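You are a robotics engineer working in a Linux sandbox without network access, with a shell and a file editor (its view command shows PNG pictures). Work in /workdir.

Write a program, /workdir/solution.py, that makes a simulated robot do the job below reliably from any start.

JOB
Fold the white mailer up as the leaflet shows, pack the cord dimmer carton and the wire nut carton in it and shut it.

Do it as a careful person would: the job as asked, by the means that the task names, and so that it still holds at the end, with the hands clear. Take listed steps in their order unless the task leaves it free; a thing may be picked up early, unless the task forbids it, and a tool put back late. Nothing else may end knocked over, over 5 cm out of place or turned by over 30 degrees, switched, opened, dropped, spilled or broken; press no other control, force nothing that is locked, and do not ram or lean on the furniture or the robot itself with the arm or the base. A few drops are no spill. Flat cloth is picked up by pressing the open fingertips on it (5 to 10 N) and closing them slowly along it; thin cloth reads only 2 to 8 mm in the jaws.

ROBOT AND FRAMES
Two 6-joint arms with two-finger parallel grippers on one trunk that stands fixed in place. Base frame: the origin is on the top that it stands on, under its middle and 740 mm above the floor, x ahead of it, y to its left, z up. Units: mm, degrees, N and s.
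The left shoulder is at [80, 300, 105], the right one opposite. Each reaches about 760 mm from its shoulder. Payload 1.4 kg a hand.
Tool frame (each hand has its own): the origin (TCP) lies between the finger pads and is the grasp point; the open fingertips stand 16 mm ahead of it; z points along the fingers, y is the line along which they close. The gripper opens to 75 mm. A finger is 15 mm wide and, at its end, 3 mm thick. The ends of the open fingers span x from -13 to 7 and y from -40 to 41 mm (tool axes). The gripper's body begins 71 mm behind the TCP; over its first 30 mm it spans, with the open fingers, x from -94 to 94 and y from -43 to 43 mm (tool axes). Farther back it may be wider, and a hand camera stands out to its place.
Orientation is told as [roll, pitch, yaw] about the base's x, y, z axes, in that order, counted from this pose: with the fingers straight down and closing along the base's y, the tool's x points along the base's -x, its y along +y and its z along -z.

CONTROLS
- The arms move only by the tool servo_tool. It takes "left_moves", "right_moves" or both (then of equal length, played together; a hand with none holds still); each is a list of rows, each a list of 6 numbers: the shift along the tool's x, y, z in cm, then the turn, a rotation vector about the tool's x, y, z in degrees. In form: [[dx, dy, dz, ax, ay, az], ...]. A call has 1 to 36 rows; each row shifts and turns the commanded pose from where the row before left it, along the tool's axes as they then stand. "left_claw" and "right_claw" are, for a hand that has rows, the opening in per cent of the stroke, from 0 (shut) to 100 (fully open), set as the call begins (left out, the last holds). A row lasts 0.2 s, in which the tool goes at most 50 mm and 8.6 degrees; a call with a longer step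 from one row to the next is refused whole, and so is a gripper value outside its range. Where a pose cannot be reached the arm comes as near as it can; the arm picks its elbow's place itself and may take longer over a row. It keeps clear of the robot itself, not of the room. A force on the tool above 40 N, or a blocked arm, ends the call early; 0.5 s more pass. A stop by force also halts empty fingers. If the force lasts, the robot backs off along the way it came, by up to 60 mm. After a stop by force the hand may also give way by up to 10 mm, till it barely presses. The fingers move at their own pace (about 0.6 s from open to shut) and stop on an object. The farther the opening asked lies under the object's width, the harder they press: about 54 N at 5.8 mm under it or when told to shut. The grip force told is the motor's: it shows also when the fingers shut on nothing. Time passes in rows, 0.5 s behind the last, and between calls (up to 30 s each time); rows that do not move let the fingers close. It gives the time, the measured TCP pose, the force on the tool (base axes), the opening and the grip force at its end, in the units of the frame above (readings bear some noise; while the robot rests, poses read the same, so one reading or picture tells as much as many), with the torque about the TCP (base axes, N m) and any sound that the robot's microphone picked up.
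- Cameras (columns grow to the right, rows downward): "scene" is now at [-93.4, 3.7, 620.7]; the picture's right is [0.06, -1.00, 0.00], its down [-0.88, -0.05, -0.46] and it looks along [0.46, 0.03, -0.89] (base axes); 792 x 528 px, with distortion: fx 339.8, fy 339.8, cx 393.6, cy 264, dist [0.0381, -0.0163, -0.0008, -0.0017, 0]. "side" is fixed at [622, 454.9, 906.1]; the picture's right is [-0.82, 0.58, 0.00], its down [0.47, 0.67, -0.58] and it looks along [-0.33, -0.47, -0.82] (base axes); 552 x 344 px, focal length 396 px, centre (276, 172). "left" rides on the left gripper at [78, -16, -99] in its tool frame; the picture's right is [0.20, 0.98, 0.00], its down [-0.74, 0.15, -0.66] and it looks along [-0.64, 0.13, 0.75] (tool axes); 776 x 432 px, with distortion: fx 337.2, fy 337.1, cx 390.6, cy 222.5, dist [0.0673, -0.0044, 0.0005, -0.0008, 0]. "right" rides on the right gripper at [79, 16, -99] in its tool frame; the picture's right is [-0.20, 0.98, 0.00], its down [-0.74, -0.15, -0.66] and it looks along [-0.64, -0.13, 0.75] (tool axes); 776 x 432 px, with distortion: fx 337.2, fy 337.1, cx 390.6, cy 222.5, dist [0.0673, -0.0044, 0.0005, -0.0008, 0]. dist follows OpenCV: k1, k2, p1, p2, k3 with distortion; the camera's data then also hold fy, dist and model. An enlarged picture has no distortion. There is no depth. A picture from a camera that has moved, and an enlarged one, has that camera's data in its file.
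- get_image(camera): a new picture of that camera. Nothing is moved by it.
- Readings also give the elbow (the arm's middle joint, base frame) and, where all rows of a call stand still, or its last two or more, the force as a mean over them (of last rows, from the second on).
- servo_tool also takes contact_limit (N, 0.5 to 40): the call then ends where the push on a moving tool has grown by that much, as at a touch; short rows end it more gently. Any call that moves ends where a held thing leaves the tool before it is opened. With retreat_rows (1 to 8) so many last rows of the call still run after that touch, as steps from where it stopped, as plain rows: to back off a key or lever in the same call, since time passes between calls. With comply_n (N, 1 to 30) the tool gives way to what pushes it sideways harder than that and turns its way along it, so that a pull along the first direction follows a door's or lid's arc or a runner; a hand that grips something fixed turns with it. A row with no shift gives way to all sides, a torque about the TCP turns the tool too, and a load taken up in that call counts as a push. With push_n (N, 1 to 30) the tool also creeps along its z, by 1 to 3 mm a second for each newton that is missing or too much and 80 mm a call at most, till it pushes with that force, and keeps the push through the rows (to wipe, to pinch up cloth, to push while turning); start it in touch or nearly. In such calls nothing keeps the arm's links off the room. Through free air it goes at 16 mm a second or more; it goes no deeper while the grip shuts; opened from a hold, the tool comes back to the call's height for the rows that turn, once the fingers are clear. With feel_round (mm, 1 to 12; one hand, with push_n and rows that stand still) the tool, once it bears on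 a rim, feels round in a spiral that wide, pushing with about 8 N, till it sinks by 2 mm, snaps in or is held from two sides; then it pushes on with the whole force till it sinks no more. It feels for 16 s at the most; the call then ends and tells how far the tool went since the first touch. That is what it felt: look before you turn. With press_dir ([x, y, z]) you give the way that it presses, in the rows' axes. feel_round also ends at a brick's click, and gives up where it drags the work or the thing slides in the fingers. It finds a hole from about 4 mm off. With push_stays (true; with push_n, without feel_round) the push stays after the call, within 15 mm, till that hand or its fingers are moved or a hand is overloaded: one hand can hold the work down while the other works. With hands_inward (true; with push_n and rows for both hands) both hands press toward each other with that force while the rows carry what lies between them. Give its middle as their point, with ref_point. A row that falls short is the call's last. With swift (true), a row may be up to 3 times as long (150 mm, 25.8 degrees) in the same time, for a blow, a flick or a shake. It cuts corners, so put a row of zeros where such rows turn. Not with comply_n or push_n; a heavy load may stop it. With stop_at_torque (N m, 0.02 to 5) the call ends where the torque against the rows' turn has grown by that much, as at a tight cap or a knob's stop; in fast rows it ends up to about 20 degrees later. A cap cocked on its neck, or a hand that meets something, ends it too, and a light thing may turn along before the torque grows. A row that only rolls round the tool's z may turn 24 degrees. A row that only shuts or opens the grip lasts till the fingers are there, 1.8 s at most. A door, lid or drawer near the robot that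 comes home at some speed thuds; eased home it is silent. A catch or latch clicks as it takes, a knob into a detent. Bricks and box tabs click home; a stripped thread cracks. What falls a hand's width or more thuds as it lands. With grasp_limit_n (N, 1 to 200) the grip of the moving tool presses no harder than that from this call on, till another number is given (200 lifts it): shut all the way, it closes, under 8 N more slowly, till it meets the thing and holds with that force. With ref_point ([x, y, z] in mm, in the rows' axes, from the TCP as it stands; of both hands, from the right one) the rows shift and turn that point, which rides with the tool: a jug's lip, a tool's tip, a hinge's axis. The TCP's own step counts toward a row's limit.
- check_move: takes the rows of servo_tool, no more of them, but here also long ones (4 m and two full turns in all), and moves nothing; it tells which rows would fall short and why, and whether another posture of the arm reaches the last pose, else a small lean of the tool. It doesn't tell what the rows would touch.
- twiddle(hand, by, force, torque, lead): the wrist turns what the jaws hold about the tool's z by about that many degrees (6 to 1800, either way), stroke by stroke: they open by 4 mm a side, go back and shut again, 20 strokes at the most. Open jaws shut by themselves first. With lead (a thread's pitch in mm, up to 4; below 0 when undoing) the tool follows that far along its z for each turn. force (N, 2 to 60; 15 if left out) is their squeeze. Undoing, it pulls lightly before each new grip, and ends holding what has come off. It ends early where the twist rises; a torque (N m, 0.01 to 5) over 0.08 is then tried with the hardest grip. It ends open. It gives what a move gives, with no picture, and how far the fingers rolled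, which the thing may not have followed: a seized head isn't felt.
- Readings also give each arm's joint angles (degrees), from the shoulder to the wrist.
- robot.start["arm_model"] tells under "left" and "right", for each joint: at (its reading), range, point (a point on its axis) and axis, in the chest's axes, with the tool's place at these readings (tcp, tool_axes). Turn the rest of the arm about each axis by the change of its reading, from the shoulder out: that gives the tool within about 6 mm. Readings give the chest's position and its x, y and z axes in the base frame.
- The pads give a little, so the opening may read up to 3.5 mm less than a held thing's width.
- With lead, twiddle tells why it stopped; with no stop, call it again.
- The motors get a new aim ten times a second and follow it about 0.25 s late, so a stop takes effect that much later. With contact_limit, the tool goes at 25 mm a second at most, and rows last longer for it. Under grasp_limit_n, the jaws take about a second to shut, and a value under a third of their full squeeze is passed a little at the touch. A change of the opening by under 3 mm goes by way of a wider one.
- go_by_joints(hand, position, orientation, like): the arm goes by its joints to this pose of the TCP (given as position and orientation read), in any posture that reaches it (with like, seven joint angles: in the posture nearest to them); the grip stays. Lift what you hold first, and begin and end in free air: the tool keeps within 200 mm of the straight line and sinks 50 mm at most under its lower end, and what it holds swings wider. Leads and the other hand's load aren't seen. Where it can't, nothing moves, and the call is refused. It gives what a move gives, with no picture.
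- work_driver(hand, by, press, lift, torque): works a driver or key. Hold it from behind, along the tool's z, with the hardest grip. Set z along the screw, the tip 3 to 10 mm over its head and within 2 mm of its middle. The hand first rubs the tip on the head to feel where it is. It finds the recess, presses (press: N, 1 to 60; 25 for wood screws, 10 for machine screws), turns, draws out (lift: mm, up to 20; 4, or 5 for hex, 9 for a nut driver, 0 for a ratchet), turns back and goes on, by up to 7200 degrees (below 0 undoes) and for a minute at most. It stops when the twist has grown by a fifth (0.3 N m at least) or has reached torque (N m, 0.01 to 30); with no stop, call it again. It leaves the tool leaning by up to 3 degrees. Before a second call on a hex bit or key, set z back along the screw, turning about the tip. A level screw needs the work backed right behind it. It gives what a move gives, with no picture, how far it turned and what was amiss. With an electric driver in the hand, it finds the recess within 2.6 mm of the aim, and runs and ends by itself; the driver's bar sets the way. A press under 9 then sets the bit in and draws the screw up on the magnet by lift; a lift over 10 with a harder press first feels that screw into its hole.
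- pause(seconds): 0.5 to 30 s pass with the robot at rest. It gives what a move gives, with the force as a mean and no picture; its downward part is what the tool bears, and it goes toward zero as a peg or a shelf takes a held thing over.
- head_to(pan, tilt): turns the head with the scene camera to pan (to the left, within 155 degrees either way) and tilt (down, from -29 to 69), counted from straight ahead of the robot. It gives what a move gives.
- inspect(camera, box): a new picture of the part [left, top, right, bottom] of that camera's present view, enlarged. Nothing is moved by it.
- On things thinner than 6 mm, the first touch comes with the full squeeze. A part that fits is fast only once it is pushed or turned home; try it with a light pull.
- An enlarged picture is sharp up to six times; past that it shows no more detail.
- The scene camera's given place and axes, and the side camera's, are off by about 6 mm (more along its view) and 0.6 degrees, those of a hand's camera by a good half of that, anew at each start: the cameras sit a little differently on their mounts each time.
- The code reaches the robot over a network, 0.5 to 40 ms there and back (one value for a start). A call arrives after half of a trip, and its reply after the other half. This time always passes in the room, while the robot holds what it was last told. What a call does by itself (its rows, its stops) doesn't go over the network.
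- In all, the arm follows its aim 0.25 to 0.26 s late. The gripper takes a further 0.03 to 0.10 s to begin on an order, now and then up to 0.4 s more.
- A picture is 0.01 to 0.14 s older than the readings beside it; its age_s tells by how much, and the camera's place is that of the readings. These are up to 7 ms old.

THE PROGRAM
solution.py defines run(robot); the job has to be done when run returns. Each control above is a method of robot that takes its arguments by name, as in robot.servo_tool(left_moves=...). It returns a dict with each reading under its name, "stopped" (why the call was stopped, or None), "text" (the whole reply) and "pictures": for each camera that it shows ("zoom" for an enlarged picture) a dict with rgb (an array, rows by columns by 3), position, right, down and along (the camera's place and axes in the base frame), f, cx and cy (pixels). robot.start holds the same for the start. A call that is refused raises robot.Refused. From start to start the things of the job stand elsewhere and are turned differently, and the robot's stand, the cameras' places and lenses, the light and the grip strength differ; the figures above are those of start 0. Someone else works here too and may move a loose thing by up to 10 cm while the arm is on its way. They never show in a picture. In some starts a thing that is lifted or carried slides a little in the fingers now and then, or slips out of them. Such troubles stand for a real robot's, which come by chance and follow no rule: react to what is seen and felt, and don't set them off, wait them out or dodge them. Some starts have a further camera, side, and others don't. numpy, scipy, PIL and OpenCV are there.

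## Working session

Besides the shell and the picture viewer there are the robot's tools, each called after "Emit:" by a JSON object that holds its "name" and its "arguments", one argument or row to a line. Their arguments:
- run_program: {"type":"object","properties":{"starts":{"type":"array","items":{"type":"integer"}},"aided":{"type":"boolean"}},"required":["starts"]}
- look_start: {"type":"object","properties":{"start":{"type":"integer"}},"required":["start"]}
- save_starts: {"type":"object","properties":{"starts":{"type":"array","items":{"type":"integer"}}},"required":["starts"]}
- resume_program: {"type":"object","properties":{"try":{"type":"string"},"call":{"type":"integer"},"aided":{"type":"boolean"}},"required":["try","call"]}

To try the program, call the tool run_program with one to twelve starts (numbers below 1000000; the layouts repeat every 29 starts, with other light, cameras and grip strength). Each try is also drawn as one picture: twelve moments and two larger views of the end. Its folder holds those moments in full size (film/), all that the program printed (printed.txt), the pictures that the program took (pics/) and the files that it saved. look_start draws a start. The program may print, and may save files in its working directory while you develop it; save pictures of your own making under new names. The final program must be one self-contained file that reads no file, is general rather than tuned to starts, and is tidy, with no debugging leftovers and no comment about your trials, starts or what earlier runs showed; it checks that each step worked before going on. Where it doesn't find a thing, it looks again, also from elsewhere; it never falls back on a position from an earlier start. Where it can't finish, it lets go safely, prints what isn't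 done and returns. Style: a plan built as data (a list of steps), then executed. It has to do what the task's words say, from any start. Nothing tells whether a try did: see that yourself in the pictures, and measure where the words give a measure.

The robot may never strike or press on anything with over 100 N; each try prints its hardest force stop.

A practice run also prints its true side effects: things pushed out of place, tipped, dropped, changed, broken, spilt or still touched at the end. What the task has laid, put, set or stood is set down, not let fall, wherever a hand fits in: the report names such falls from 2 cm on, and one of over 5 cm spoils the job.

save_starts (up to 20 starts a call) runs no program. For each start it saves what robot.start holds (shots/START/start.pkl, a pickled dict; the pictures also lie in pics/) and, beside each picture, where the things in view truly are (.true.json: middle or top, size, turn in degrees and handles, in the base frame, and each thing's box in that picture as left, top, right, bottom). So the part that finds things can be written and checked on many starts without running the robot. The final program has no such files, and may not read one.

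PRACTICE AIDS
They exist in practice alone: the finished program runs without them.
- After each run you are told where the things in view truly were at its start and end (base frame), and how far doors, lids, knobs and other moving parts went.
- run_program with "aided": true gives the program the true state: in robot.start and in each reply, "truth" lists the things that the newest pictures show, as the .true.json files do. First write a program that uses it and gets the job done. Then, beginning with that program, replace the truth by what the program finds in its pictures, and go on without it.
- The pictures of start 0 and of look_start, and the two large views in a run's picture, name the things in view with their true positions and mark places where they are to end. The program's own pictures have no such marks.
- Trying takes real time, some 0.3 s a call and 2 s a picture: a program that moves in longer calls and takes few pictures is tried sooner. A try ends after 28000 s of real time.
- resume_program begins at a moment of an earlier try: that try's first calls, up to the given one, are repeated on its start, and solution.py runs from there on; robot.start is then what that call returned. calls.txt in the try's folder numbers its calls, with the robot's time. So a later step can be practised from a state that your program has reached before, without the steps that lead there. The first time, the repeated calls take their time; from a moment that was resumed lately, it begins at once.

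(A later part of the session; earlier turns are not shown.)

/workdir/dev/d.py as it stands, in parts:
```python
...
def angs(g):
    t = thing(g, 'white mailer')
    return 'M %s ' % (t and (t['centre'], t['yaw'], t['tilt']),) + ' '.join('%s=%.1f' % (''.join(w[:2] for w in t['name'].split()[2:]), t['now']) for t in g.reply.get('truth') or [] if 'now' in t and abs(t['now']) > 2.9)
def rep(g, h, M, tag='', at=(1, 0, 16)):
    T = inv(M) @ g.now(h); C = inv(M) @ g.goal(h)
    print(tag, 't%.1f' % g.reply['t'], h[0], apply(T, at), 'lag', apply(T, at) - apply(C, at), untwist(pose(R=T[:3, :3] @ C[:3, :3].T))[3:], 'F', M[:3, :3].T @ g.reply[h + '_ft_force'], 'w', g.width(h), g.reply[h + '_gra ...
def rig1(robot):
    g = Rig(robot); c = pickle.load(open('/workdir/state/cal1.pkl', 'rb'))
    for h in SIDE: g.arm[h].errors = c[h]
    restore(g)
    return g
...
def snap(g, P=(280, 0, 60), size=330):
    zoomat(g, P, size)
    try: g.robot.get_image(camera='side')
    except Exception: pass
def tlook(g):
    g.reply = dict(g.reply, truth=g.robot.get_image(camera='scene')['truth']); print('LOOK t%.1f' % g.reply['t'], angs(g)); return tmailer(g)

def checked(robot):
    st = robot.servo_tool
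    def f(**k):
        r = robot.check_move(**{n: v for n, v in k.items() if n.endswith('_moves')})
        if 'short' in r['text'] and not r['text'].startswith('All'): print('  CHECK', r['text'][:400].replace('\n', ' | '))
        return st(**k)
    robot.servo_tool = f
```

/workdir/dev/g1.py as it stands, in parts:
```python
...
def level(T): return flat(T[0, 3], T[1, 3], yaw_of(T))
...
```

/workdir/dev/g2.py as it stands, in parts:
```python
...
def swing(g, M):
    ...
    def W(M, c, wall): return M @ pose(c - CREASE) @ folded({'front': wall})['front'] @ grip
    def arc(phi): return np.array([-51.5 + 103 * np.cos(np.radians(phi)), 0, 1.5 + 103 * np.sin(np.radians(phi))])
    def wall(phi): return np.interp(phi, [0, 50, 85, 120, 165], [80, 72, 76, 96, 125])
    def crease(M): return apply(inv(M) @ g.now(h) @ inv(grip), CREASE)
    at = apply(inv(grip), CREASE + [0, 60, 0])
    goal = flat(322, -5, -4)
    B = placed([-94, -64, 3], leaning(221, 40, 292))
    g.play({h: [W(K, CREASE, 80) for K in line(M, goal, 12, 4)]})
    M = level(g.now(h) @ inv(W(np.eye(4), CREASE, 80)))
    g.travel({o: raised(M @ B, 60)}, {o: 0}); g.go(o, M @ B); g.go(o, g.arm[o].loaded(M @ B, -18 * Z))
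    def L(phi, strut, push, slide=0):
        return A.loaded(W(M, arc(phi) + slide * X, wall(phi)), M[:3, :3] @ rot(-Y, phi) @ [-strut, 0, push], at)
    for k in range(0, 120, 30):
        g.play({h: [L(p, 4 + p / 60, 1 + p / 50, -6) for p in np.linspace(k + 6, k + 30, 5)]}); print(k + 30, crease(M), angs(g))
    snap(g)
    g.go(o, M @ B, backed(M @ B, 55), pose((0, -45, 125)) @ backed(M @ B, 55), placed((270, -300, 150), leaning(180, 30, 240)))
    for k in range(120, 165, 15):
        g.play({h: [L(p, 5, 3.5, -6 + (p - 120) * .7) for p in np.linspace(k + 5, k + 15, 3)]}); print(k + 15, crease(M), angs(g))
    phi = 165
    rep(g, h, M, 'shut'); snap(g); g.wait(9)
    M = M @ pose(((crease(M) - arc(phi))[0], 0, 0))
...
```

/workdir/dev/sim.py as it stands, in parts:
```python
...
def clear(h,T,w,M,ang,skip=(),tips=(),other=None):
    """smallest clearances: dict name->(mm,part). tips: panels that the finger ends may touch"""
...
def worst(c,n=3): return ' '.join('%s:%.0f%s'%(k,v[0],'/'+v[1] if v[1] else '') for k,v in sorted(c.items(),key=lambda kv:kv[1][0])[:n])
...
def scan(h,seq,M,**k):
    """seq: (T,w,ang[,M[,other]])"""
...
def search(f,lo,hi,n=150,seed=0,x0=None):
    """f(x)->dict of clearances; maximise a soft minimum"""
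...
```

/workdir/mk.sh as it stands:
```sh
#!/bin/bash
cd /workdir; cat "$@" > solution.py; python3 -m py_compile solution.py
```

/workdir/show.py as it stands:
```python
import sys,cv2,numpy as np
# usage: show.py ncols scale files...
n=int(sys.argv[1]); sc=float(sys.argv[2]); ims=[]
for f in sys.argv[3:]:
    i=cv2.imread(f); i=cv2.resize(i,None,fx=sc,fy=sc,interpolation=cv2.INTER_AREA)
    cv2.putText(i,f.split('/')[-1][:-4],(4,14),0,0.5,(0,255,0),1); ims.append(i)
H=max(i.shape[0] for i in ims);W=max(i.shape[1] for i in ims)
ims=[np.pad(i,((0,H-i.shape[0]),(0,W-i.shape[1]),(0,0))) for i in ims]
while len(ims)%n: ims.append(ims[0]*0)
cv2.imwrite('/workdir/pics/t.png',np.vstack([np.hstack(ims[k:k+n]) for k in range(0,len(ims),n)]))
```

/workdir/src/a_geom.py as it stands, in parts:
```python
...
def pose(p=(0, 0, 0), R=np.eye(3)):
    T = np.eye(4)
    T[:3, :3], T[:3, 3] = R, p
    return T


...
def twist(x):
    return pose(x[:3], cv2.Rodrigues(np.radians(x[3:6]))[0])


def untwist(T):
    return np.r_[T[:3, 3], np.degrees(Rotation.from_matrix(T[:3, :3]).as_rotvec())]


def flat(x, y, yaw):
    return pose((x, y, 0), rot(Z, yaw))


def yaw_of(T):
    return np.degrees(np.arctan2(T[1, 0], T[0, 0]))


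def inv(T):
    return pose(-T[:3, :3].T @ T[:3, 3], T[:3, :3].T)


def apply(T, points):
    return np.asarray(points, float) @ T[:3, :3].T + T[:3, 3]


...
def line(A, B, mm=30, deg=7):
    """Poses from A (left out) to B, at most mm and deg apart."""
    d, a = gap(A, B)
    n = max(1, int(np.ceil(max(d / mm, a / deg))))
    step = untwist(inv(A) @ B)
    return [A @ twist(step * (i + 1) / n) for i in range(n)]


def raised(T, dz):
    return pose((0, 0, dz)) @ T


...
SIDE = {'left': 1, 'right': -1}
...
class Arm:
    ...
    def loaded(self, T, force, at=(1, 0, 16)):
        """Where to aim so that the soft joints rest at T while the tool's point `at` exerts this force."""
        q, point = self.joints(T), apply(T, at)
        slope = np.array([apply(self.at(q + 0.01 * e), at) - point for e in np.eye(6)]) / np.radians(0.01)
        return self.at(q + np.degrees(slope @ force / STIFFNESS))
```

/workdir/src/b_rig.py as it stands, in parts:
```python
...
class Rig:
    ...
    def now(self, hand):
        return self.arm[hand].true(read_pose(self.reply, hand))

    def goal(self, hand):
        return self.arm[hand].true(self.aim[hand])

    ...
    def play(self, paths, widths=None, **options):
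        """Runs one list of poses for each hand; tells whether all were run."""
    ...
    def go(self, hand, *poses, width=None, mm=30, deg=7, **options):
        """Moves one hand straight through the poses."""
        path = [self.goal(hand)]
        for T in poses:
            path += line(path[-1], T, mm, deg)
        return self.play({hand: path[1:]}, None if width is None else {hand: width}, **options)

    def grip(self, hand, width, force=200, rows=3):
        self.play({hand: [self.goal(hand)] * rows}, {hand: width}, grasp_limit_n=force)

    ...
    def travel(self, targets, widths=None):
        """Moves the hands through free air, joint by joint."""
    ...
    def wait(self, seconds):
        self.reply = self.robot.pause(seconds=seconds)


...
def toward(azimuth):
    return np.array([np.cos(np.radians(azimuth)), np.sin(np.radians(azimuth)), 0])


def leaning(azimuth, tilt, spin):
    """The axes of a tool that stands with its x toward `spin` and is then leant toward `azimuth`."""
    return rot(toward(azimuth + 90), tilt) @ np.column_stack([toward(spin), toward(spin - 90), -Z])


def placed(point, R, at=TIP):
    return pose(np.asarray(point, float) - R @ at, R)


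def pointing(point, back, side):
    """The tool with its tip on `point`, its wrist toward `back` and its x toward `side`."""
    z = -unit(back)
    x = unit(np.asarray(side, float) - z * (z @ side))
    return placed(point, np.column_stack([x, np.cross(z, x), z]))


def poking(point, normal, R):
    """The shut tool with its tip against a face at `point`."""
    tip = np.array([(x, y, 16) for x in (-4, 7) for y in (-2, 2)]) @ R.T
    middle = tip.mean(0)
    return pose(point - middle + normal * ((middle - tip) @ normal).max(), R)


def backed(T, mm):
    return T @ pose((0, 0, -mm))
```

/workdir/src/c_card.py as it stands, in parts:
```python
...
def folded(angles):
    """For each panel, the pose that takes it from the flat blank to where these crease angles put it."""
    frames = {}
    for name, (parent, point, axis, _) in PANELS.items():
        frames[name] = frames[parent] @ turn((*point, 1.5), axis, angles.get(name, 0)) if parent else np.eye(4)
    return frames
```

Emit:
{"name": "resume_program", "arguments": {
  "try": "030_start1",
  "call": 29,
  "aided": true
}}

```text
start 1: the program crashed; ended at 101 s after 57 calls; force stops 0; side effects: pm box is still touched; pm box front is still touched; picture: runs/040_start1/film.png
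truly, at the start (base frame, mm): white mailer middle [296.0, 7.0, 2.0], turned 95.0 degrees; cord dimmer carton middle [250.0, 429.0, 9.0], turned 46.0 degrees; white mailer inside top [292.0, 7.0, 3.0], turned 95.0 degrees; wire nut carton middle [250.0, -322.0, 9.0], turned -56.0 degrees; white mailer left inner wall middle [314.0, -181.0, 2.0], turned to -0.0 degrees (shut 90.0, open 0.0); white mailer left wall top middle [311.0, -147.0, 2.0], turned to -0.0 degrees (shut 90.0, open 0.0); yellow t-shirt middle [50.0, 578.0, 35.0], its own corners (two of the hem, then the upper outer ends) [[77.0, 536.0, 1.0], [40.0, 576.0, 1.0], [77.0, 691.0, 1.0], [86.0, 608.0, 1.0]], the middle of its top edge [71.0, 610.0, 58.0], 16% lying open; white mailer left front ear middle [388.0, -92.0, 2.0], turned to -0.0 degrees (shut 90.0, open 0.0); white mailer left outer wall middle [308.0, -112.0, 2.0], turned to -0.0 degrees (shut 90.0, open 0.0); white mailer left back ear middle [225.0, -108.0, 2.0], turned to 0.0 degrees (shut 90.0, open 0.0); white mailer right inner wall middle [278.0, 195.0, 2.0], turned to -0.0 degrees (shut 90.0, open 0.0); white mailer front wall middle [378.0, 15.0, 2.0], turned to 0.0 degrees (shut 90.0, open 0.0); white mailer left lid wing middle [142.0, -108.0, 2.0], turned to 0.0 degrees (shut 90.0, open 0.0); white mailer right wall top middle [281.0, 161.0, 2.0], turned to -0.0 degrees (shut 90.0, open 0.0); white mailer back wall middle [213.0, -1.0, 2.0], turned to -0.0 degrees (shut 90.0, open 0.0); white mailer right outer wall middle [285.0, 127.0, 2.0], turned to -0.0 degrees (shut 90.0, open 0.0)
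truly, at the end (base frame, mm): white mailer middle [430.0, -35.0, 42.0], turned 88.0 degrees; cord dimmer carton middle [250.0, 429.0, 9.0], turned 46.0 degrees; white mailer inside top [434.0, -35.0, 42.0], turned 88.0 degrees; wire nut carton middle [250.0, -322.0, 9.0], turned -56.0 degrees; white mailer right front ear middle [373.0, 75.0, 55.0], turned to 0.7 degrees (shut 90.0, open 0.0); white mailer right lid wing middle [403.0, 67.0, 2.0], turned to 1.1 degrees (shut 90.0, open 0.0); white mailer front wall middle [368.0, -32.0, 56.0], turned to -82.4 degrees (shut 90.0, open 0.0); white mailer right outer wall middle [435.0, 85.0, 42.0], turned to 0.2 degrees (shut 90.0, open 0.0); white mailer lid middle [398.0, -33.0, 2.0], turned to 60.4 degrees (shut 90.0, open 0.0); white mailer right back ear middle [470.0, 71.0, 30.0], turned to -2.4 degrees (shut 90.0, open 0.0); white mailer right wall top middle [437.0, 120.0, 42.0], turned to 0.4 degrees (shut 90.0, open 0.0); white mailer tuck flap middle [321.0, -30.0, 2.0], turned to 0.2 degrees (shut 90.0, open 0.0); white mailer back wall middle [464.0, -36.0, 29.0], turned to 135.7 degrees (shut 90.0, open 0.0); white mailer right inner wall middle [438.0, 154.0, 41.0], turned to -0.0 degrees (shut 90.0, open 0.0); white mailer left front ear middle [364.0, -139.0, 55.0], turned to 0.7 degrees (shut 90.0, open 0.0); white mailer left lid wing middle [394.0, -133.0, 2.0], turned to 0.0 degrees (shut 90.0, open 0.0)
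truly, parts that move: white mailer left inner wall turns from 90 (shut) to 0 (open) degrees: -0 at the start, -0 to -0 on the way, -0 at the end; white mailer left wall top turns from 90 (shut) to 0 (open) degrees: -0 at the start, -0 to 0.3 on the way, 0.3 at the end; white mailer left front ear turns from 90 (shut) to 0 (open) degrees: -0 at the start, -5.6 to 3.9 on the way, 0.7 at the end; white mailer left outer wall turns from 90 (shut) to 0 (open) degrees: -0 at the start, -0.4 to 2.6 on the way, -0.4 at the end; white mailer left back ear turns from 90 (shut) to 0 (open) degrees: 0 at the start, 0 to 1.8 on the way, 0.5 at the end; white mailer right inner wall turns from 90 (shut) to 0 (open) degrees: -0 at the start, -0 to -0 on the way, -0 at the end; white mailer front wall turns from 90 (shut) to 0 (open) degrees: 0 at the start, -139.4 to 77.8 on the way, -82.4 at the end; white mailer left lid wing turns from 90 (shut) to 0 (open) degrees: 0 at the start, -0.3 to 1.4 on the way, 0 at the end
M ([234.0, -3.0, 47.0], 89.0, 118) bawa=118.2 frwa=-23.0 lefrea=-5.6
135 [-125.     0.    73.8] M ([227.0, -4.0, 37.0], 87.0, 137) frwa=-32.3 bawa=136.2
150 [-111.7   -7.8   67.9] M ([247.0, -10.0, 36.0], 89.0, 139) frwa=-19.2 riouwa=-5.1 bawa=138.9
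165 [-98.9 -15.8  66.7] M ([265.0, -12.0, 37.0], 93.0, 141) frwa=-7.1 riouwa=-4.8 bawa=139.1
shut t71.0 l [-125.8   49.    89.4] lag [ 18.4 -24.3  34.5] [-6.9 -6.9  0.8] F [-6.5  1.9 19.9] w 2.6 57.1  M ([265.0, -12.0, 37.0], 93.0, 141) frwa=-7.1 riouwa=-4.8 bawa=139.1
open t83.1 l [-49.9  57.6 143.2] lag [ 4.6 -7.6  3.4] [-2.4 -0.7 -0.3] F [-0.7  1.   2.8] w 2.6 56.7  M ([321.0, -13.0, 53.0], 87.0, 98) frwa=-16.5 bawa=98.5
down t86.5 l [45.8 54.1 46.6] lag [-12.3  -9.4   8.1] [-3.1  3.5  0. ] F [-0.6 -0.8  4.6] w 2.6 57.3  M ([387.0, -31.0, 35.0], 89.0, 150) frwa=-135.4 ribaea=-5.9 li=70.6 bawa=139.6
front t88.0 l [40.1 51.5 41.6] lag [  1.4 -11.9   7.7] [-3.1 -0.6 -1.3] F [-1.9  0.6  6. ] w 2.4 56.9  M ([404.0, -33.0, 33.0], 90.0, 146) frwa=-104.1 li=73.2 ribaea=-8.5 bawa=140.4
  TEXT ["left hand out of reach, approached as far as the arm can: row 1 (row 1: the arm can't take that pose from this posture; short by 0.0 mm and 4.0 degrees)"]
Traceback (most recent call last):
  File "solution.py", line 513, in run
    wedge(g, M); swing(g, flat(273, -2, 27))
                 ~~~~~^^^^^^^^^^^^^^^^^^^^^^
  File "solution.py", line 510, in swing
    g.go(h, W(M, CREASE, 70)); g.grip(h, 60); tlook(g)
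                               ~~~~~~^^^^^^^
  File "solution.py", line 215, in grip
    self.play({hand: [self.goal(hand)] * rows}, {hand: width}, grasp_limit_n=force)
    ~~~~~~~~~^^^^^^^^^^^^^^^^^^^^^^^^^^^^^^^^^^^^^^^^^^^^^^^^^^^^^^^^^^^^^^^^^^^^^^
  File "solution.py", line 382, in _p2
    r = _play2(self, *a, **k); _log.append((dict(self.aim), {n: v for n, v in self.reply.items() if n not in ('pictures', 'text', 'truth')})); pickle.dump(_log, open('log.pkl', 'wb')); _aims[key(self.reply)] = dict(self.aim); pickle.dump(_aims, open('aims.pkl', 'wb')); return r
  File "solution.py", line 357, in _p
    try: r = _play(self, *a, **k)
             ~~~~~^^^^^^^^^^^^^^^
  File "solution.py", line 203, in play
    raise Trouble('an arm fell short of its pose')
<run_path>.Trouble: an arm fell short of its pose
```

```bash
cd /workdir && cut -c1-200 runs/040_start1/printed.txt | sed -n 4,9p; ls runs/040_start1/pics; python3 show.py 2 1 $(ls runs/040_start1/pics/*.png | grep -E 'zoom|side')
```

```text
30 [32.1  2.3 49.4] M ([306.0, -4.0, 25.0], 89.0, 24) bawa=23.7 frwa=51.1
60 [ 1.9  1.8 86.5] M ([291.0, -4.0, 43.0], 89.0, 51) bawa=50.4 frwa=24.0
90 [-44.1   3.1 102.4] M ([268.0, -3.0, 52.0], 89.0, 79) bawa=78.8 frwa=3.9
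120 [-108.6   -0.9   93. ] M ([234.0, -3.0, 47.0], 89.0, 118) bawa=118.2 frwa=-23.0 lefrea=-5.6
135 [-125.     0.    73.8] M ([227.0, -4.0, 37.0], 87.0, 137) frwa=-32.3 bawa=136.2
150 [-111.7   -7.8   67.9] M ([247.0, -10.0, 36.0], 89.0, 139) frwa=-19.2 riouwa=-5.1 bawa=138.9
039_scene.json
039_scene.png
074_scene.json
074_scene.png
075_zoom.json
075_zoom.png
076_side.json
076_side.png
086_zoom.json
086_zoom.png
087_side.json
087_side.png
099_zoom.json
099_zoom.png
100_side.json
100_side.png
```

View /workdir/pics/t.png

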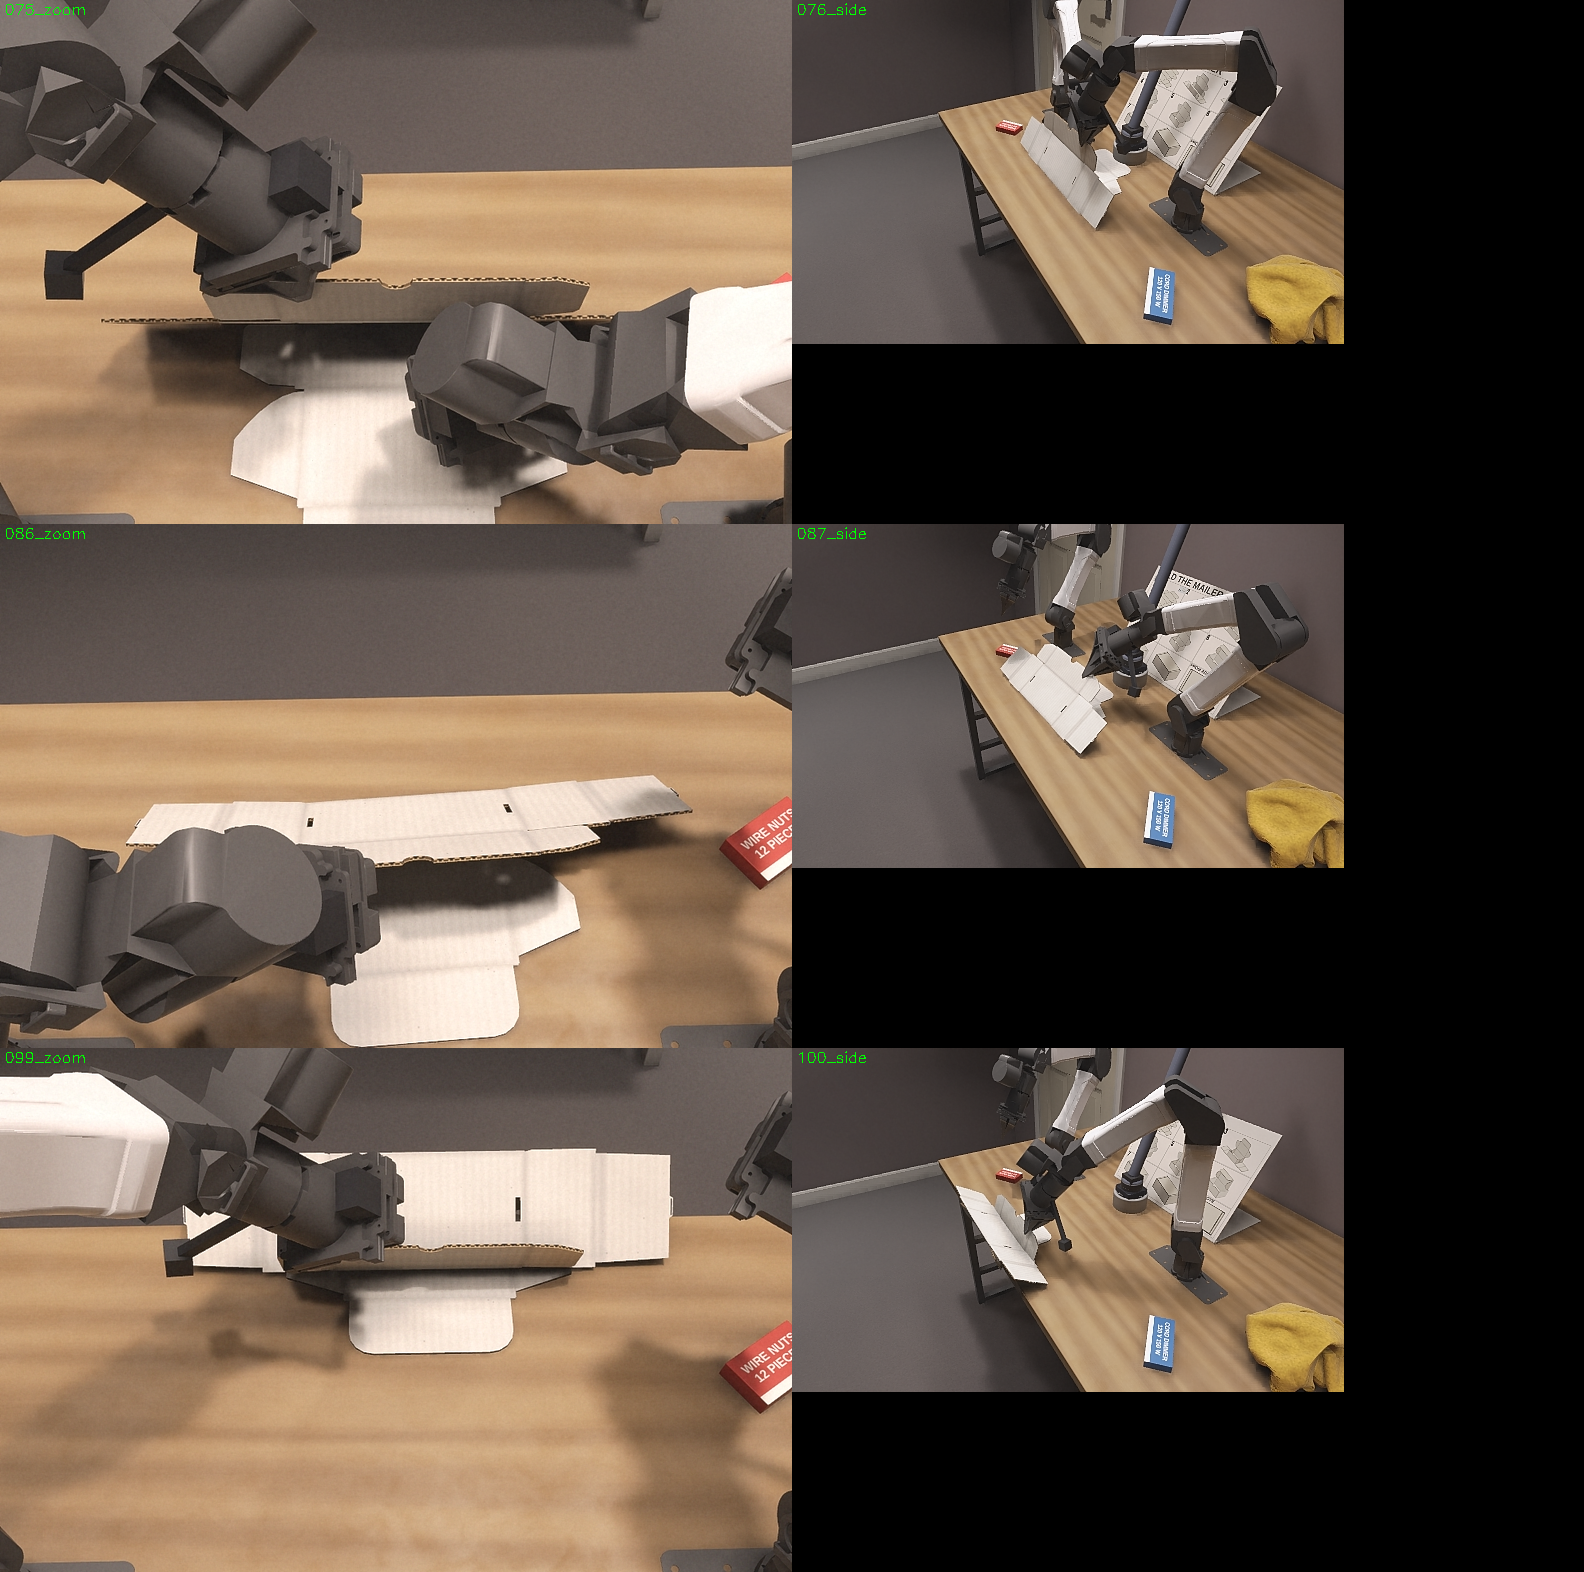

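```bash
cd /workdir
python3 - <<'EOF'
s=open('dev/g2.py').read()
a=s.index('    for k in range(0, 120, 30)');b=s.index("def run")
s=s[:a]+'''    g.play({h: [L(p, 4 + p / 60, 1 + p / 50, -6) for p in np.linspace(6, 117, 19)]}); print(crease(M), angs(g))
    g.go(o, M @ B, backed(M @ B, 55), pose((0, -45, 125)) @ backed(M @ B, 55), placed((270, -300, 150), leaning(180, 30, 240)))
    g.play({h: [L(p, 5, 4, -4) for p in np.linspace(122, 141, 4)]}); print(crease(M), angs(g))
    rep(g, h, M, 'shut'); g.wait(9)
    g.play({h: [L(p, 5, 1, 4) for p in np.linspace(135, 100, 6)]}); print(crease(M), angs(g))
    g.play({h: [L(p, 5, -1.5, 8) for p in np.linspace(95, 55, 8)]}); print(crease(M), angs(g))
    end, M = M, flat(305, -10, 0); Ms = [end @ twist(untwist(inv(end) @ M) * u) for u in np.linspace(0, 1, 10)[1:]]
    g.play({h: [W(K, arc(p), wall(p)) for K, p in zip(Ms, np.linspace(48, 0, 9))]}); rep(g, h, M, 'down')
    g.play({h: [raised(W(M, CREASE, a), -4) for a in np.linspace(85, 120, 6)]}); rep(g, h, M, 'front')
    g.wait(9); snap(g)
    g.go(h, W(M, CREASE, 75)); g.grip(h, 60); tlook(g)
'''+s[b:]
s=s.replace("[0, 50, 85, 120, 165], [80, 72, 76, 96, 125]","[0, 50, 85, 120, 141], [80, 72, 76, 98, 114]")
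open('dev/g2.py','w').write(s)
EOF
./mk.sh src/a_geom.py src/b_rig.py src/c_card.py dev/d.py dev/g1.py dev/g2.py
```

```text
(no output)
```

Emit:
{"name": "resume_program", "arguments": {
  "try": "030_start1",
  "call": 29,
  "aided": true
}}

```text
start 1: the program ran to its end; ended at 98 s after 46 calls; force stops 0; side effects: none; picture: runs/041_start1/film.png
truly, at the start (base frame, mm): white mailer middle [296.0, 7.0, 2.0], turned 95.0 degrees; cord dimmer carton middle [250.0, 429.0, 9.0], turned 46.0 degrees; white mailer inside top [292.0, 7.0, 3.0], turned 95.0 degrees; wire nut carton middle [250.0, -322.0, 9.0], turned -56.0 degrees; white mailer left inner wall middle [314.0, -181.0, 2.0], turned to -0.0 degrees (shut 90.0, open 0.0); white mailer left wall top middle [311.0, -147.0, 2.0], turned to -0.0 degrees (shut 90.0, open 0.0); yellow t-shirt middle [50.0, 578.0, 35.0], its own corners (two of the hem, then the upper outer ends) [[77.0, 536.0, 1.0], [40.0, 576.0, 1.0], [77.0, 691.0, 1.0], [86.0, 608.0, 1.0]], the middle of its top edge [71.0, 610.0, 58.0], 16% lying open; white mailer left front ear middle [388.0, -92.0, 2.0], turned to -0.0 degrees (shut 90.0, open 0.0); white mailer left outer wall middle [308.0, -112.0, 2.0], turned to -0.0 degrees (shut 90.0, open 0.0); white mailer left back ear middle [225.0, -108.0, 2.0], turned to 0.0 degrees (shut 90.0, open 0.0); white mailer right inner wall middle [278.0, 195.0, 2.0], turned to -0.0 degrees (shut 90.0, open 0.0); white mailer front wall middle [378.0, 15.0, 2.0], turned to 0.0 degrees (shut 90.0, open 0.0); white mailer left lid wing middle [142.0, -108.0, 2.0], turned to 0.0 degrees (shut 90.0, open 0.0); white mailer right wall top middle [281.0, 161.0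, 2.0], turned to -0.0 degrees (shut 90.0, open 0.0); white mailer back wall middle [213.0, -1.0, 2.0], turned to -0.0 degrees (shut 90.0, open 0.0); white mailer right outer wall middle [285.0, 127.0, 2.0], turned to -0.0 degrees (shut 90.0, open 0.0)
truly, at the end (base frame, mm): white mailer middle [309.0, -14.0, 2.0], turned 90.0 degrees; cord dimmer carton middle [250.0, 429.0, 9.0], turned 46.0 degrees; white mailer inside top [305.0, -14.0, 3.0], turned 90.0 degrees; wire nut carton middle [250.0, -322.0, 9.0], turned -56.0 degrees; white mailer right front ear middle [371.0, 94.0, 30.0], turned to 0.0 degrees (shut 90.0, open 0.0); white mailer front wall middle [371.0, -14.0, 31.0], turned to 69.9 degrees (shut 90.0, open 0.0); white mailer right outer wall middle [309.0, 106.0, 2.0], turned to 0.4 degrees (shut 90.0, open 0.0); white mailer right wall top middle [309.0, 141.0, 2.0], turned to 0.5 degrees (shut 90.0, open 0.0); white mailer right back ear middle [247.0, 94.0, 30.0], turned to 0.2 degrees (shut 90.0, open 0.0); white mailer right inner wall middle [309.0, 175.0, 3.0], turned to -0.0 degrees (shut 90.0, open 0.0); white mailer back wall middle [247.0, -14.0, 31.0], turned to 69.8 degrees (shut 90.0, open 0.0); white mailer right lid wing middle [219.0, 86.0, 107.0], turned to 0.2 degrees (shut 90.0, open 0.0); white mailer lid middle [219.0, -14.0, 108.0], turned to 0.2 degrees (shut 90.0, open 0.0); white mailer left front ear middle [371.0, -121.0, 30.0], turned to 0.0 degrees (shut 90.0, open 0.0); white mailer left inner wall middle [309.0, -203.0, 2.0], turned to -0.0 degrees (shut 90.0, open 0.0); white mailer left lid wing middle [219.0, -114.0, 108.0], turned to 1.3 degrees (shut 90.0, open 0.0)
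truly, parts that move: white mailer left inner wall turns from 90 (shut) to 0 (open) degrees: -0 at the start, -0 to -0 on the way, -0 at the end; white mailer left wall top turns from 90 (shut) to 0 (open) degrees: -0 at the start, -0 to 0.3 on the way, 0.3 at the end; white mailer left front ear turns from 90 (shut) to 0 (open) degrees: -0 at the start, -0 to -0 on the way, 0 at the end; white mailer left outer wall turns from 90 (shut) to 0 (open) degrees: -0 at the start, -0.4 to 0.1 on the way, 0.1 at the end; white mailer left back ear turns from 90 (shut) to 0 (open) degrees: 0 at the start, 0 to 1.1 on the way, 1.1 at the end; white mailer right inner wall turns from 90 (shut) to 0 (open) degrees: -0 at the start, -0 to -0 on the way, -0 at the end; white mailer front wall turns from 90 (shut) to 0 (open) degrees: 0 at the start, -23.2 to 119.5 on the way, 69.9 at the end; white mailer left lid wing turns from 90 (shut) to 0 (open) degrees: 0 at the start, -0.2 to 1.4 on the way, 1.3 at the end
restored /workdir/runs/030_start1/aims.pkl 39.8
pinch t47.2 l [78.8 65.5 26.7] lag [ 0.5 -0.5  2.7] [-0.2  0.5  0.6] F [4.5 2.6 1.6] w 2.6 57.3  M ([273.0, -2.0, 2.0], 117.0, 0) frwa=38.7
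fold t49.2 l [56.8 64.6 38.6] lag [-0.8 -1.4  6.7] [-0.7  0.5  0.3] F [ 4.1 10.  15.5] w 2.6 57.3  M ([273.0, -2.0, 2.0], 117.0, 0) frwa=78.5
[-102.5   -0.3   96.4] M ([239.0, -3.0, 49.0], 89.0, 114) bawa=113.5 frwa=-16.9
[-133.3   -0.3   68. ] M ([224.0, -4.0, 36.0], 87.0, 138) frwa=-23.2 riouwa=-3.7 bawa=138.0
shut t67.6 l [-148.4   62.4  102.5] lag [  6.7 -12.2  10.9] [-3.  -1.6 -0.3] F [-4.2  2.3 12.8] w 2.6 56.6  M ([224.0, -4.0, 36.0], 87.0, 138) frwa=-23.2 riouwa=-3.7 bawa=138.0
[-64.3  -2.4 103.3] M ([265.0, -8.0, 52.0], 87.0, 104) frwa=-18.1 bawa=103.7
[13.8 -2.7 86.2] M ([301.0, -10.0, 43.0], 87.0, 53) frwa=19.2 bawa=69.0
down t83.3 l [57.9 60.8 40.6] lag [-0.5 -1.9  2.1] [-0.6  0.5  0.1] F [ 1.5 -0.9  4.1] w 2.6 57.0  M ([304.0, -12.0, 2.0], 90.0, 0) frwa=78.4 bawa=68.9
front t85.0 l [36.7 58.7 36. ] lag [ 3.8 -4.1  5.8] [-0.8 -0.7 -0.1] F [-0.5 -0.2  5.1] w 2.6 57.6  M ([309.0, -15.0, 2.0], 90.0, 0) frwa=119.1 bawa=69.2
LOOK t98.0 M ([309.0, -14.0, 2.0], 90.0, 0) frwa=69.9 bawa=69.8
```

```bash
cd /workdir
cat > dev/s12.py <<'EOF'
exec(open('/workdir/dev/sim.py').read())
import sys
M=flat(285,0,180); s=-1; h='left'; o='right'; side='right'   # box -Y is the robot's left
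def earpath(wall,x,angs=(0,45,90,130,170)):
    sg=1 if wall=='front' else -1; name=side+' '+wall+' ear'; out=[]
    for a in angs:
        ang={'front':70,'back':70,name:a}; F=M@folded(ang)[name]
        u=a/170; R=leaning(*(np.array(x[:3])*(1-u)+np.array(x[3:6])*u))
        out.append((poking(apply(F,(sg*(51.5+x[6]),s*(85+36),0)),F[:3,2],R),0,ang))
    return out,name
wall=sys.argv[1]
def f(x):
    seq,name=earpath(wall,x); c=scan(h,seq,M,tips=(name,)); c['joints']=(c['joints'][0]*.8,c['joints'][1]); c[name]=(c[name][0]+8,c[name][1]); return c
for seed in (0,1):
  x=search(f,[40,0,20,40,0,20,18],[220,55,280,240,55,280,34],260,seed)
EOF
(python3 dev/s12.py front > /tmp/a.txt &  python3 dev/s12.py back > /tmp/b.txt; wait); cat /tmp/a.txt /tmp/b.txt
```

```text
[135.7  23.9 199.2  53.   41.1  68.6  34. ] front:3/f-0@4 flap:20/arm@4 right front ear:22/f-1@4 right wing:25/arm@4 lid:26/arm@4
[103.7  22.3 113.1  40.   30.3  81.8  33.9] front:2/f-0@4 flap:20/arm@4 joints:21/@4 right front ear:23/f-1@4 lid:26/arm@4
[120.9  37.8  57.1 173.9  49.9 240.7  32. ] back:3/f-0@4 joints:15/@4 front:17/cam@3 right wing:19/f-0@4 lid:20/f-0@4
[148.7  28.6  74.1 169.1  51.2  98.1  33.5] back:4/f+0@4 front:21/body@4 right front ear:22/body@3 right back ear:23/f+1@2 right wing:24/f+0@4
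```

```bash
cd /workdir && cat > dev/s12.py <<'EOF'
exec(open('/workdir/dev/sim.py').read())
M=flat(285,0,180); s=-1; h='left'; o='right'; side='right'   # box -Y is the robot's left
def earpath(wall,x,base,angs=(0,45,90,130,165)):
    sg=1 if wall=='front' else -1; name=side+' '+wall+' ear'; out=[]
    for a in angs:
        ang=dict(base,front=70,back=70); ang[name]=a; F=M@folded(ang)[name]
        u=a/170; R=leaning(*(np.array(x[:3])*(1-u)+np.array(x[3:6])*u))
        out.append((poking(apply(F,(sg*(51.5+x[6]),s*(85+36),0)),F[:3,2],R),0,ang))
    return out,name
for B,w in ((placed((285,-122,3),leaning(260,12,270)),60),(placed((280,-55,3),leaning(250,8,230)),0)):
  for wall,x,base in (('front',[104,22,113,70,22,90,30],{'right back ear':92}),('back',[140,32,74,165,42,98,30],{}),('back',[140,32,74,165,42,98,30],{'right front ear':92})):
    seq,name=earpath(wall,x,base); c=scan(h,seq,M,tips=(name,),other=(B,w)); print(wall,worst(c,6))
  for base in ({},{'left back ear':92,'left front ear':92}): print('B',worst(clear(o,B,w,M,dict(base,front=70,back=70),tips=('floor','left outer','left top')),4))
# turn
G = pointing([51.5 + 37, 63, 1.5], toward(30), toward(120)); ang={'front':75,'back':70}
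for psi in (0,30,60,90,110,125,140):
    K=flat(305-psi*.25,0,psi); T=K@folded(ang)['front']@G
    T2=K@folded(ang)['front']@pointing([51.5 + 35, -25, 1.5], toward(0), toward(-90))
    print(psi,worst(clear(h,T,3,K,ang,skip=('front','left front ear'))),'|',worst(clear(h,T2,3,K,ang,skip=('front',))))
K=flat(285,0,180); T2=K@folded(ang)['front']@pointing([51.5 + 35, -25, 1.5], toward(0), toward(-90));print(worst(clear(h,T2,3,K,ang,skip=('front',))))
EOF
python3 dev/s12.py
```

```text
front hand:3/@4 front:4/f-0@4 right front ear:7/f-1@4 right outer:26/f+0@0 floor:27/f+0@4 right top:36/f+0@0
back hand:-1/@4 back:6/f+0@4 right back ear:13/f+1@2 lid:25/f+0@4 right outer:26/f-0@0 right wing:26/f+0@4
back hand:-1/@4 back:6/f+0@4 right front ear:9/body@3 right back ear:13/f+1@2 lid:25/f+0@4 right outer:26/f-0@0
B left front ear:18/f+0 left back ear:19/f-0 front:22/f+2 left wing:25/f-2
B left front ear:-1/f+1 left back ear:-1/f-1 front:22/f+2 left wing:25/f-2
front hand:-44/@4 front:4/f-0@4 right front ear:7/f-1@4 right outer:26/f+0@0 floor:27/f+0@4 right top:36/f+0@0
back hand:-40/@4 back:6/f+0@4 right back ear:13/f+1@2 lid:25/f+0@4 right outer:26/f-0@0 right wing:26/f+0@4
back hand:-40/@4 back:6/f+0@4 right front ear:9/body@3 right back ear:13/f+1@2 lid:25/f+0@4 right outer:26/f-0@0
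B lid:-1/body flap:14/arm back:21/f-2 floor:31/f+1
B lid:-1/body flap:14/arm left front ear:15/f-1 left back ear:15/f-2
0 joints:26 floor:33/f-0 left outer:36/f+0 | joints:-9 floor:34/f+0 left front ear:37/f+2
30 floor:33/f-0 left outer:36/f+0 joints:52 | joints:-37 floor:34/f+0 left front ear:37/f+2
60 floor:33/f-0 left outer:36/f+0 joints:38 | joints:-55 floor:34/f+0 left front ear:37/f+2
90 floor:33/f-0 joints:36 left outer:36/f+0 | joints:-17 floor:34/f+0 left front ear:37/f+2
110 mast:7 joints:25 floor:33/f-0 | joints:10 floor:34/f+0 left front ear:37/f+2
125 joints:1 mast:30 floor:33/f-0 | joints:32 floor:34/f+0 left front ear:37/f+2
140 joints:-20 floor:33/f-0 left outer:36/f+0 | floor:34/f+0 left front ear:37/f+2 joints:45
floor:34/f+0 joints:34 left front ear:37/f+2
```

```bash
cd /workdir && cat > dev/g3.py <<'EOF'
OTHER = {'left': 'right', 'right': 'left'}
PARK = {h: placed((270, 300 * s, 150), leaning(180, 30, 180 - 60 * s)) for h, s in SIDE.items()}
def mirror(T):
    F = np.diag([1., -1, 1, 1]); return F @ T @ F
def sided(hand, T): return T if hand == 'left' else mirror(T)
def spin(g, M):
    h = 'left'; F = folded({'front': 72})['front']
    g.go(h, M @ F @ G); g.grip(h, 0)
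    grip = inv(M) @ g.now(h)
    g.play({h: [flat(300, 0, a) @ grip for a in np.linspace(7, 116, 16)]})
    M = level(g.now(h) @ inv(grip)); print('est', M[:2, 3], yaw_of(M), angs(g))
    G2 = pointing([51.5 + 35, -25, 1.5], toward(0), toward(-90))
    g.grip(h, 40, rows=2); g.go(h, backed(g.goal(h), 70))
    g.travel({h: backed(M @ F @ G2, 70)}); g.go(h, M @ F @ G2); g.grip(h, 0)
    grip = inv(M) @ g.now(h)
    g.play({h: [K @ grip for K in line(M, flat(285, 0, 180), 12, 6)]})
    M = level(g.now(h) @ inv(grip)); print('est', M[:2, 3], yaw_of(M), angs(g))
    g.grip(h, 40, rows=2); g.go(h, backed(g.goal(h), 70))
    return M
def press(g, o, N):
    B = N @ sided(o, placed((0, 130, 3), leaning(90, 28, 90)))
    g.travel({o: backed(B, 70)}, {o: 60}); g.go(o, B); g.go(o, g.arm[o].loaded(B, -16 * Z)); return B
def ear(g, h, wall, M, lean=70, top=168):
    s = -SIDE[h]; name = ('left ' if s > 0 else 'right ') + wall + ' ear'; sg = 1 if wall == 'front' else -1
    x = np.array({'front': [104, 22, 113, 70, 22, 90], 'back': [140, 32, 74, 165, 42, 98]}[wall], float)
    N = M @ flat(0, 0, 180)
    def P(a, off=0):
        F = M @ folded({wall: lean, name: a})[name]; u = np.clip(a / 170, 0, 1)
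        R = (N @ sided(h, pose(R=leaning(*(x[:3] * (1 - u) + x[3:] * u)))))[:3, :3]
        return poking(apply(F, (sg * (51.5 + 27), s * (85 + 36), -off)), F[:3, 2], R)
    g.travel({h: pose(N[:3, 1] * 30 * SIDE[h]) @ backed(P(0, 22), 60)}, {h: 0}); g.go(h, P(0, 22), P(0, 8))
    g.play({h: [P(a) for a in np.linspace(0, 90, 7)]}); rep(g, h, M, wall)
    g.play({h: [P(a) for a in np.linspace(105, top, 6)]}); rep(g, h, M, wall)
    g.wait(2); snap(g)
    g.play({h: [P(a) for a in np.linspace(top - 15, 120, 4)]}); g.go(h, raised(P(115), 75)); tlook(g)
def run(robot):
    g = rig1(robot); checked(robot); M = spin(g, flat(309, -14, 0)); N = M @ flat(0, 0, 180)
    for h in SIDE:
        o = OTHER[h]; g.travel({h: PARK[h]}); B = press(g, o, N)
        ear(g, h, 'back', M); ear(g, h, 'front', M)
        g.go(o, B, backed(B, 70))
    g.travel(PARK); snap(g); tlook(g)
EOF
./mk.sh src/a_geom.py src/b_rig.py src/c_card.py dev/d.py dev/g1.py dev/g3.py; tail -3 runs/041_start1/calls.txt
```

```text
73 96.5 s check_move
74 98.0 s servo_tool
75 98.0 s get_image
```

Emit:
{"name": "resume_program", "arguments": {
  "try": "041_start1",
  "call": 75,
  "aided": true
}}

```text
start 1: the program ran to its end; ended at 182 s after 112 calls; force stops 0; side effects: none; picture: runs/042_start1/film.png
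truly, at the start (base frame, mm): white mailer middle [296.0, 7.0, 2.0], turned 95.0 degrees; cord dimmer carton middle [250.0, 429.0, 9.0], turned 46.0 degrees; white mailer inside top [292.0, 7.0, 3.0], turned 95.0 degrees; wire nut carton middle [250.0, -322.0, 9.0], turned -56.0 degrees; white mailer left inner wall middle [314.0, -181.0, 2.0], turned to -0.0 degrees (shut 90.0, open 0.0); white mailer left wall top middle [311.0, -147.0, 2.0], turned to -0.0 degrees (shut 90.0, open 0.0); yellow t-shirt middle [50.0, 578.0, 35.0], its own corners (two of the hem, then the upper outer ends) [[77.0, 536.0, 1.0], [40.0, 576.0, 1.0], [77.0, 691.0, 1.0], [86.0, 608.0, 1.0]], the middle of its top edge [71.0, 610.0, 58.0], 16% lying open; white mailer left front ear middle [388.0, -92.0, 2.0], turned to -0.0 degrees (shut 90.0, open 0.0); white mailer left outer wall middle [308.0, -112.0, 2.0], turned to -0.0 degrees (shut 90.0, open 0.0); white mailer left back ear middle [225.0, -108.0, 2.0], turned to 0.0 degrees (shut 90.0, open 0.0); white mailer right inner wall middle [278.0, 195.0, 2.0], turned to -0.0 degrees (shut 90.0, open 0.0); white mailer front wall middle [378.0, 15.0, 2.0], turned to 0.0 degrees (shut 90.0, open 0.0); white mailer left lid wing middle [142.0, -108.0, 2.0], turned to 0.0 degrees (shut 90.0, open 0.0); white mailer right wall top middle [281.0, 161.0, 2.0], turned to -0.0 degrees (shut 90.0, open 0.0); white mailer back wall middle [213.0, -1.0, 2.0], turned to -0.0 degrees (shut 90.0, open 0.0); white mailer right outer wall middle [285.0, 127.0, 2.0], turned to -0.0 degrees (shut 90.0, open 0.0)
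truly, at the end (base frame, mm): white mailer middle [300.0, -5.0, 2.0], turned -92.0 degrees; cord dimmer carton middle [250.0, 429.0, 9.0], turned 46.0 degrees; white mailer inside top [304.0, -5.0, 3.0], turned -92.0 degrees; wire nut carton middle [250.0, -322.0, 9.0], turned -56.0 degrees; white mailer right inner wall middle [293.0, -194.0, 2.0], turned to -0.0 degrees (shut 90.0, open 0.0); white mailer left inner wall middle [307.0, 184.0, 2.0], turned to -0.0 degrees (shut 90.0, open 0.0); white mailer right wall top middle [295.0, -160.0, 2.0], turned to 0.6 degrees (shut 90.0, open 0.0); white mailer left wall top middle [305.0, 150.0, 2.0], turned to 0.7 degrees (shut 90.0, open 0.0); white mailer left front ear middle [235.0, 105.0, 26.0], turned to -1.5 degrees (shut 90.0, open 0.0); white mailer right outer wall middle [296.0, -125.0, 2.0], turned to 0.0 degrees (shut 90.0, open 0.0); white mailer right front ear middle [247.0, -86.0, 39.0], turned to 96.1 degrees (shut 90.0, open 0.0); white mailer right lid wing middle [405.0, -109.0, 99.0], turned to 0.2 degrees (shut 90.0, open 0.0); white mailer left outer wall middle [304.0, 115.0, 2.0], turned to -0.0 degrees (shut 90.0, open 0.0); white mailer right back ear middle [363.0, -115.0, 27.0], turned to -1.4 degrees (shut 90.0, open 0.0); white mailer left lid wing middle [412.0, 91.0, 99.0], turned to 1.3 degrees (shut 90.0, open 0.0); white mailer left back ear middle [350.0, 80.0, 39.0], turned to 84.5 degrees (shut 90.0, open 0.0)
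truly, parts that move: white mailer left inner wall turns from 90 (shut) to 0 (open) degrees: -0 at the start, -0 to -0 on the way, -0 at the end; white mailer left wall top turns from 90 (shut) to 0 (open) degrees: -0 at the start, -0 to 0.7 on the way, 0.7 at the end; white mailer left front ear turns from 90 (shut) to 0 (open) degrees: -0 at the start, -4.5 to 1.8 on the way, -1.5 at the end; white mailer left outer wall turns from 90 (shut) to 0 (open) degrees: -0 at the start, -0.4 to 0.4 on the way, -0 at the end; white mailer left back ear turns from 90 (shut) to 0 (open) degrees: 0 at the start, -7.4 to 151.8 on the way, 84.5 at the end; white mailer right inner wall turns from 90 (shut) to 0 (open) degrees: -0 at the start, -0 to -0 on the way, -0 at the end; white mailer front wall turns from 90 (shut) to 0 (open) degrees: 0 at the start, -23.2 to 119.5 on the way, 55.9 at the end; white mailer left lid wing turns from 90 (shut) to 0 (open) degrees: 0 at the start, -0.2 to 1.4 on the way, 1.3 at the end
restored /workdir/runs/041_start1/aims.pkl 98.0
est [300.2  -2.5] 115.92823085832147 M ([299.0, -2.0, 2.0], -154.0, 0) frwa=71.4 bawa=69.0
est [286.1  -2.4] 179.94144295035136 M ([287.0, -3.0, 2.0], -90.0, 0) frwa=71.6 bawa=69.1
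back t130.5 l [-27.3 -90.3  38.9] lag [-0.5 -9.6 -0.4] [-2.8  0.4  1. ] F [-0.3 -0.5  0. ] w 0.0 40.9  M ([296.0, -6.0, 2.0], -94.0, 0) lebaea=87.6 bawa=80.9
back t132.3 l [-53.2 -49.1  28. ] lag [ 0.7  0.1 -1.5] [-0.2 -0.2 -0.2] F [ 1.7 -2.   0.1] w 0.0 40.5  M ([296.0, -6.0, 2.0], -94.0, 0) lebaea=151.8 bawa=66.8 frwa=69.8
LOOK t137.3 M ([296.0, -6.0, 2.0], -94.0, 0) lebaea=84.6 bawa=66.6
front t142.3 l [ 36.6 -96.4  37.5] lag [  9.8 -15.7  -1.8] [-4.  -2.1  1.1] F [ 1.3 -6.8  4.7] w 0.0 40.5  M ([296.0, -6.0, 2.0], -94.0, 0) rifrea=-8.3 lebaea=84.6 frwa=101.2
front t144.0 l [ 56.6 -51.5  30.3] lag [ 2.4 -2.3  0.9] [-0.6 -0.8  0.5] F [ 0.5 -0.2  0.9] w 0.0 40.5  M ([296.0, -6.0, 2.0], -94.0, 0) frwa=88.8 lebaea=84.6 bawa=66.6
LOOK t149.0 M ([297.0, -6.0, 2.0], -94.0, 0) frwa=69.9 lebaea=84.5 bawa=66.6
back t160.3 r [-26.7  80.2  38.5] lag [ 0.1 -0.4 -0.9] [ 0.  -0.1  0.2] F [0.5 2.2 0.4] w 0.0 38.3  M ([297.0, -6.0, 2.0], -93.0, 0) lebaea=84.5 bawa=59.4 frwa=69.1
back t162.1 r [-53.2  49.3  28.5] lag [ 0.7  0.1 -1. ] [ 0.2 -0.1  0.4] F [0.5 1.4 0.1] w 0.0 38.1  M ([297.0, -6.0, 2.0], -93.0, 0) bawa=59.4 lebaea=84.5 frwa=69.1
LOOK t167.1 M ([297.0, -6.0, 2.0], -93.0, 0) lebaea=84.5 bawa=59.4 frwa=69.1
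front t172.1 r [29.3 90.5 37. ] lag [ 2.5  9.8 -2.3] [ 2.3 -0.5 -0.6] F [ 1.   2.6 -0.4] w 0.0 38.8  M ([300.0, -5.0, 2.0], -92.0, 0) rifrea=114.9 lefrea=-4.5 lebaea=84.5 frwa=78.7 bawa=59.6
front t173.9 r [50.5 48.4 29.3] lag [-3.7 -0.8 -0.1] [ 0.3  0.8 -0.4] F [-2.2 -1.1  1.2] w 0.0 38.3  M ([300.0, -5.0, 2.0], -92.0, 0) rifrea=171.3 frwa=55.1 lebaea=84.5 bawa=59.6
LOOK t178.9 M ([300.0, -5.0, 2.0], -92.0, 0) lebaea=84.5 rifrea=96.3 frwa=55.9
LOOK t182.2 M ([300.0, -5.0, 2.0], -92.0, 0) rifrea=96.1 lebaea=84.5
```

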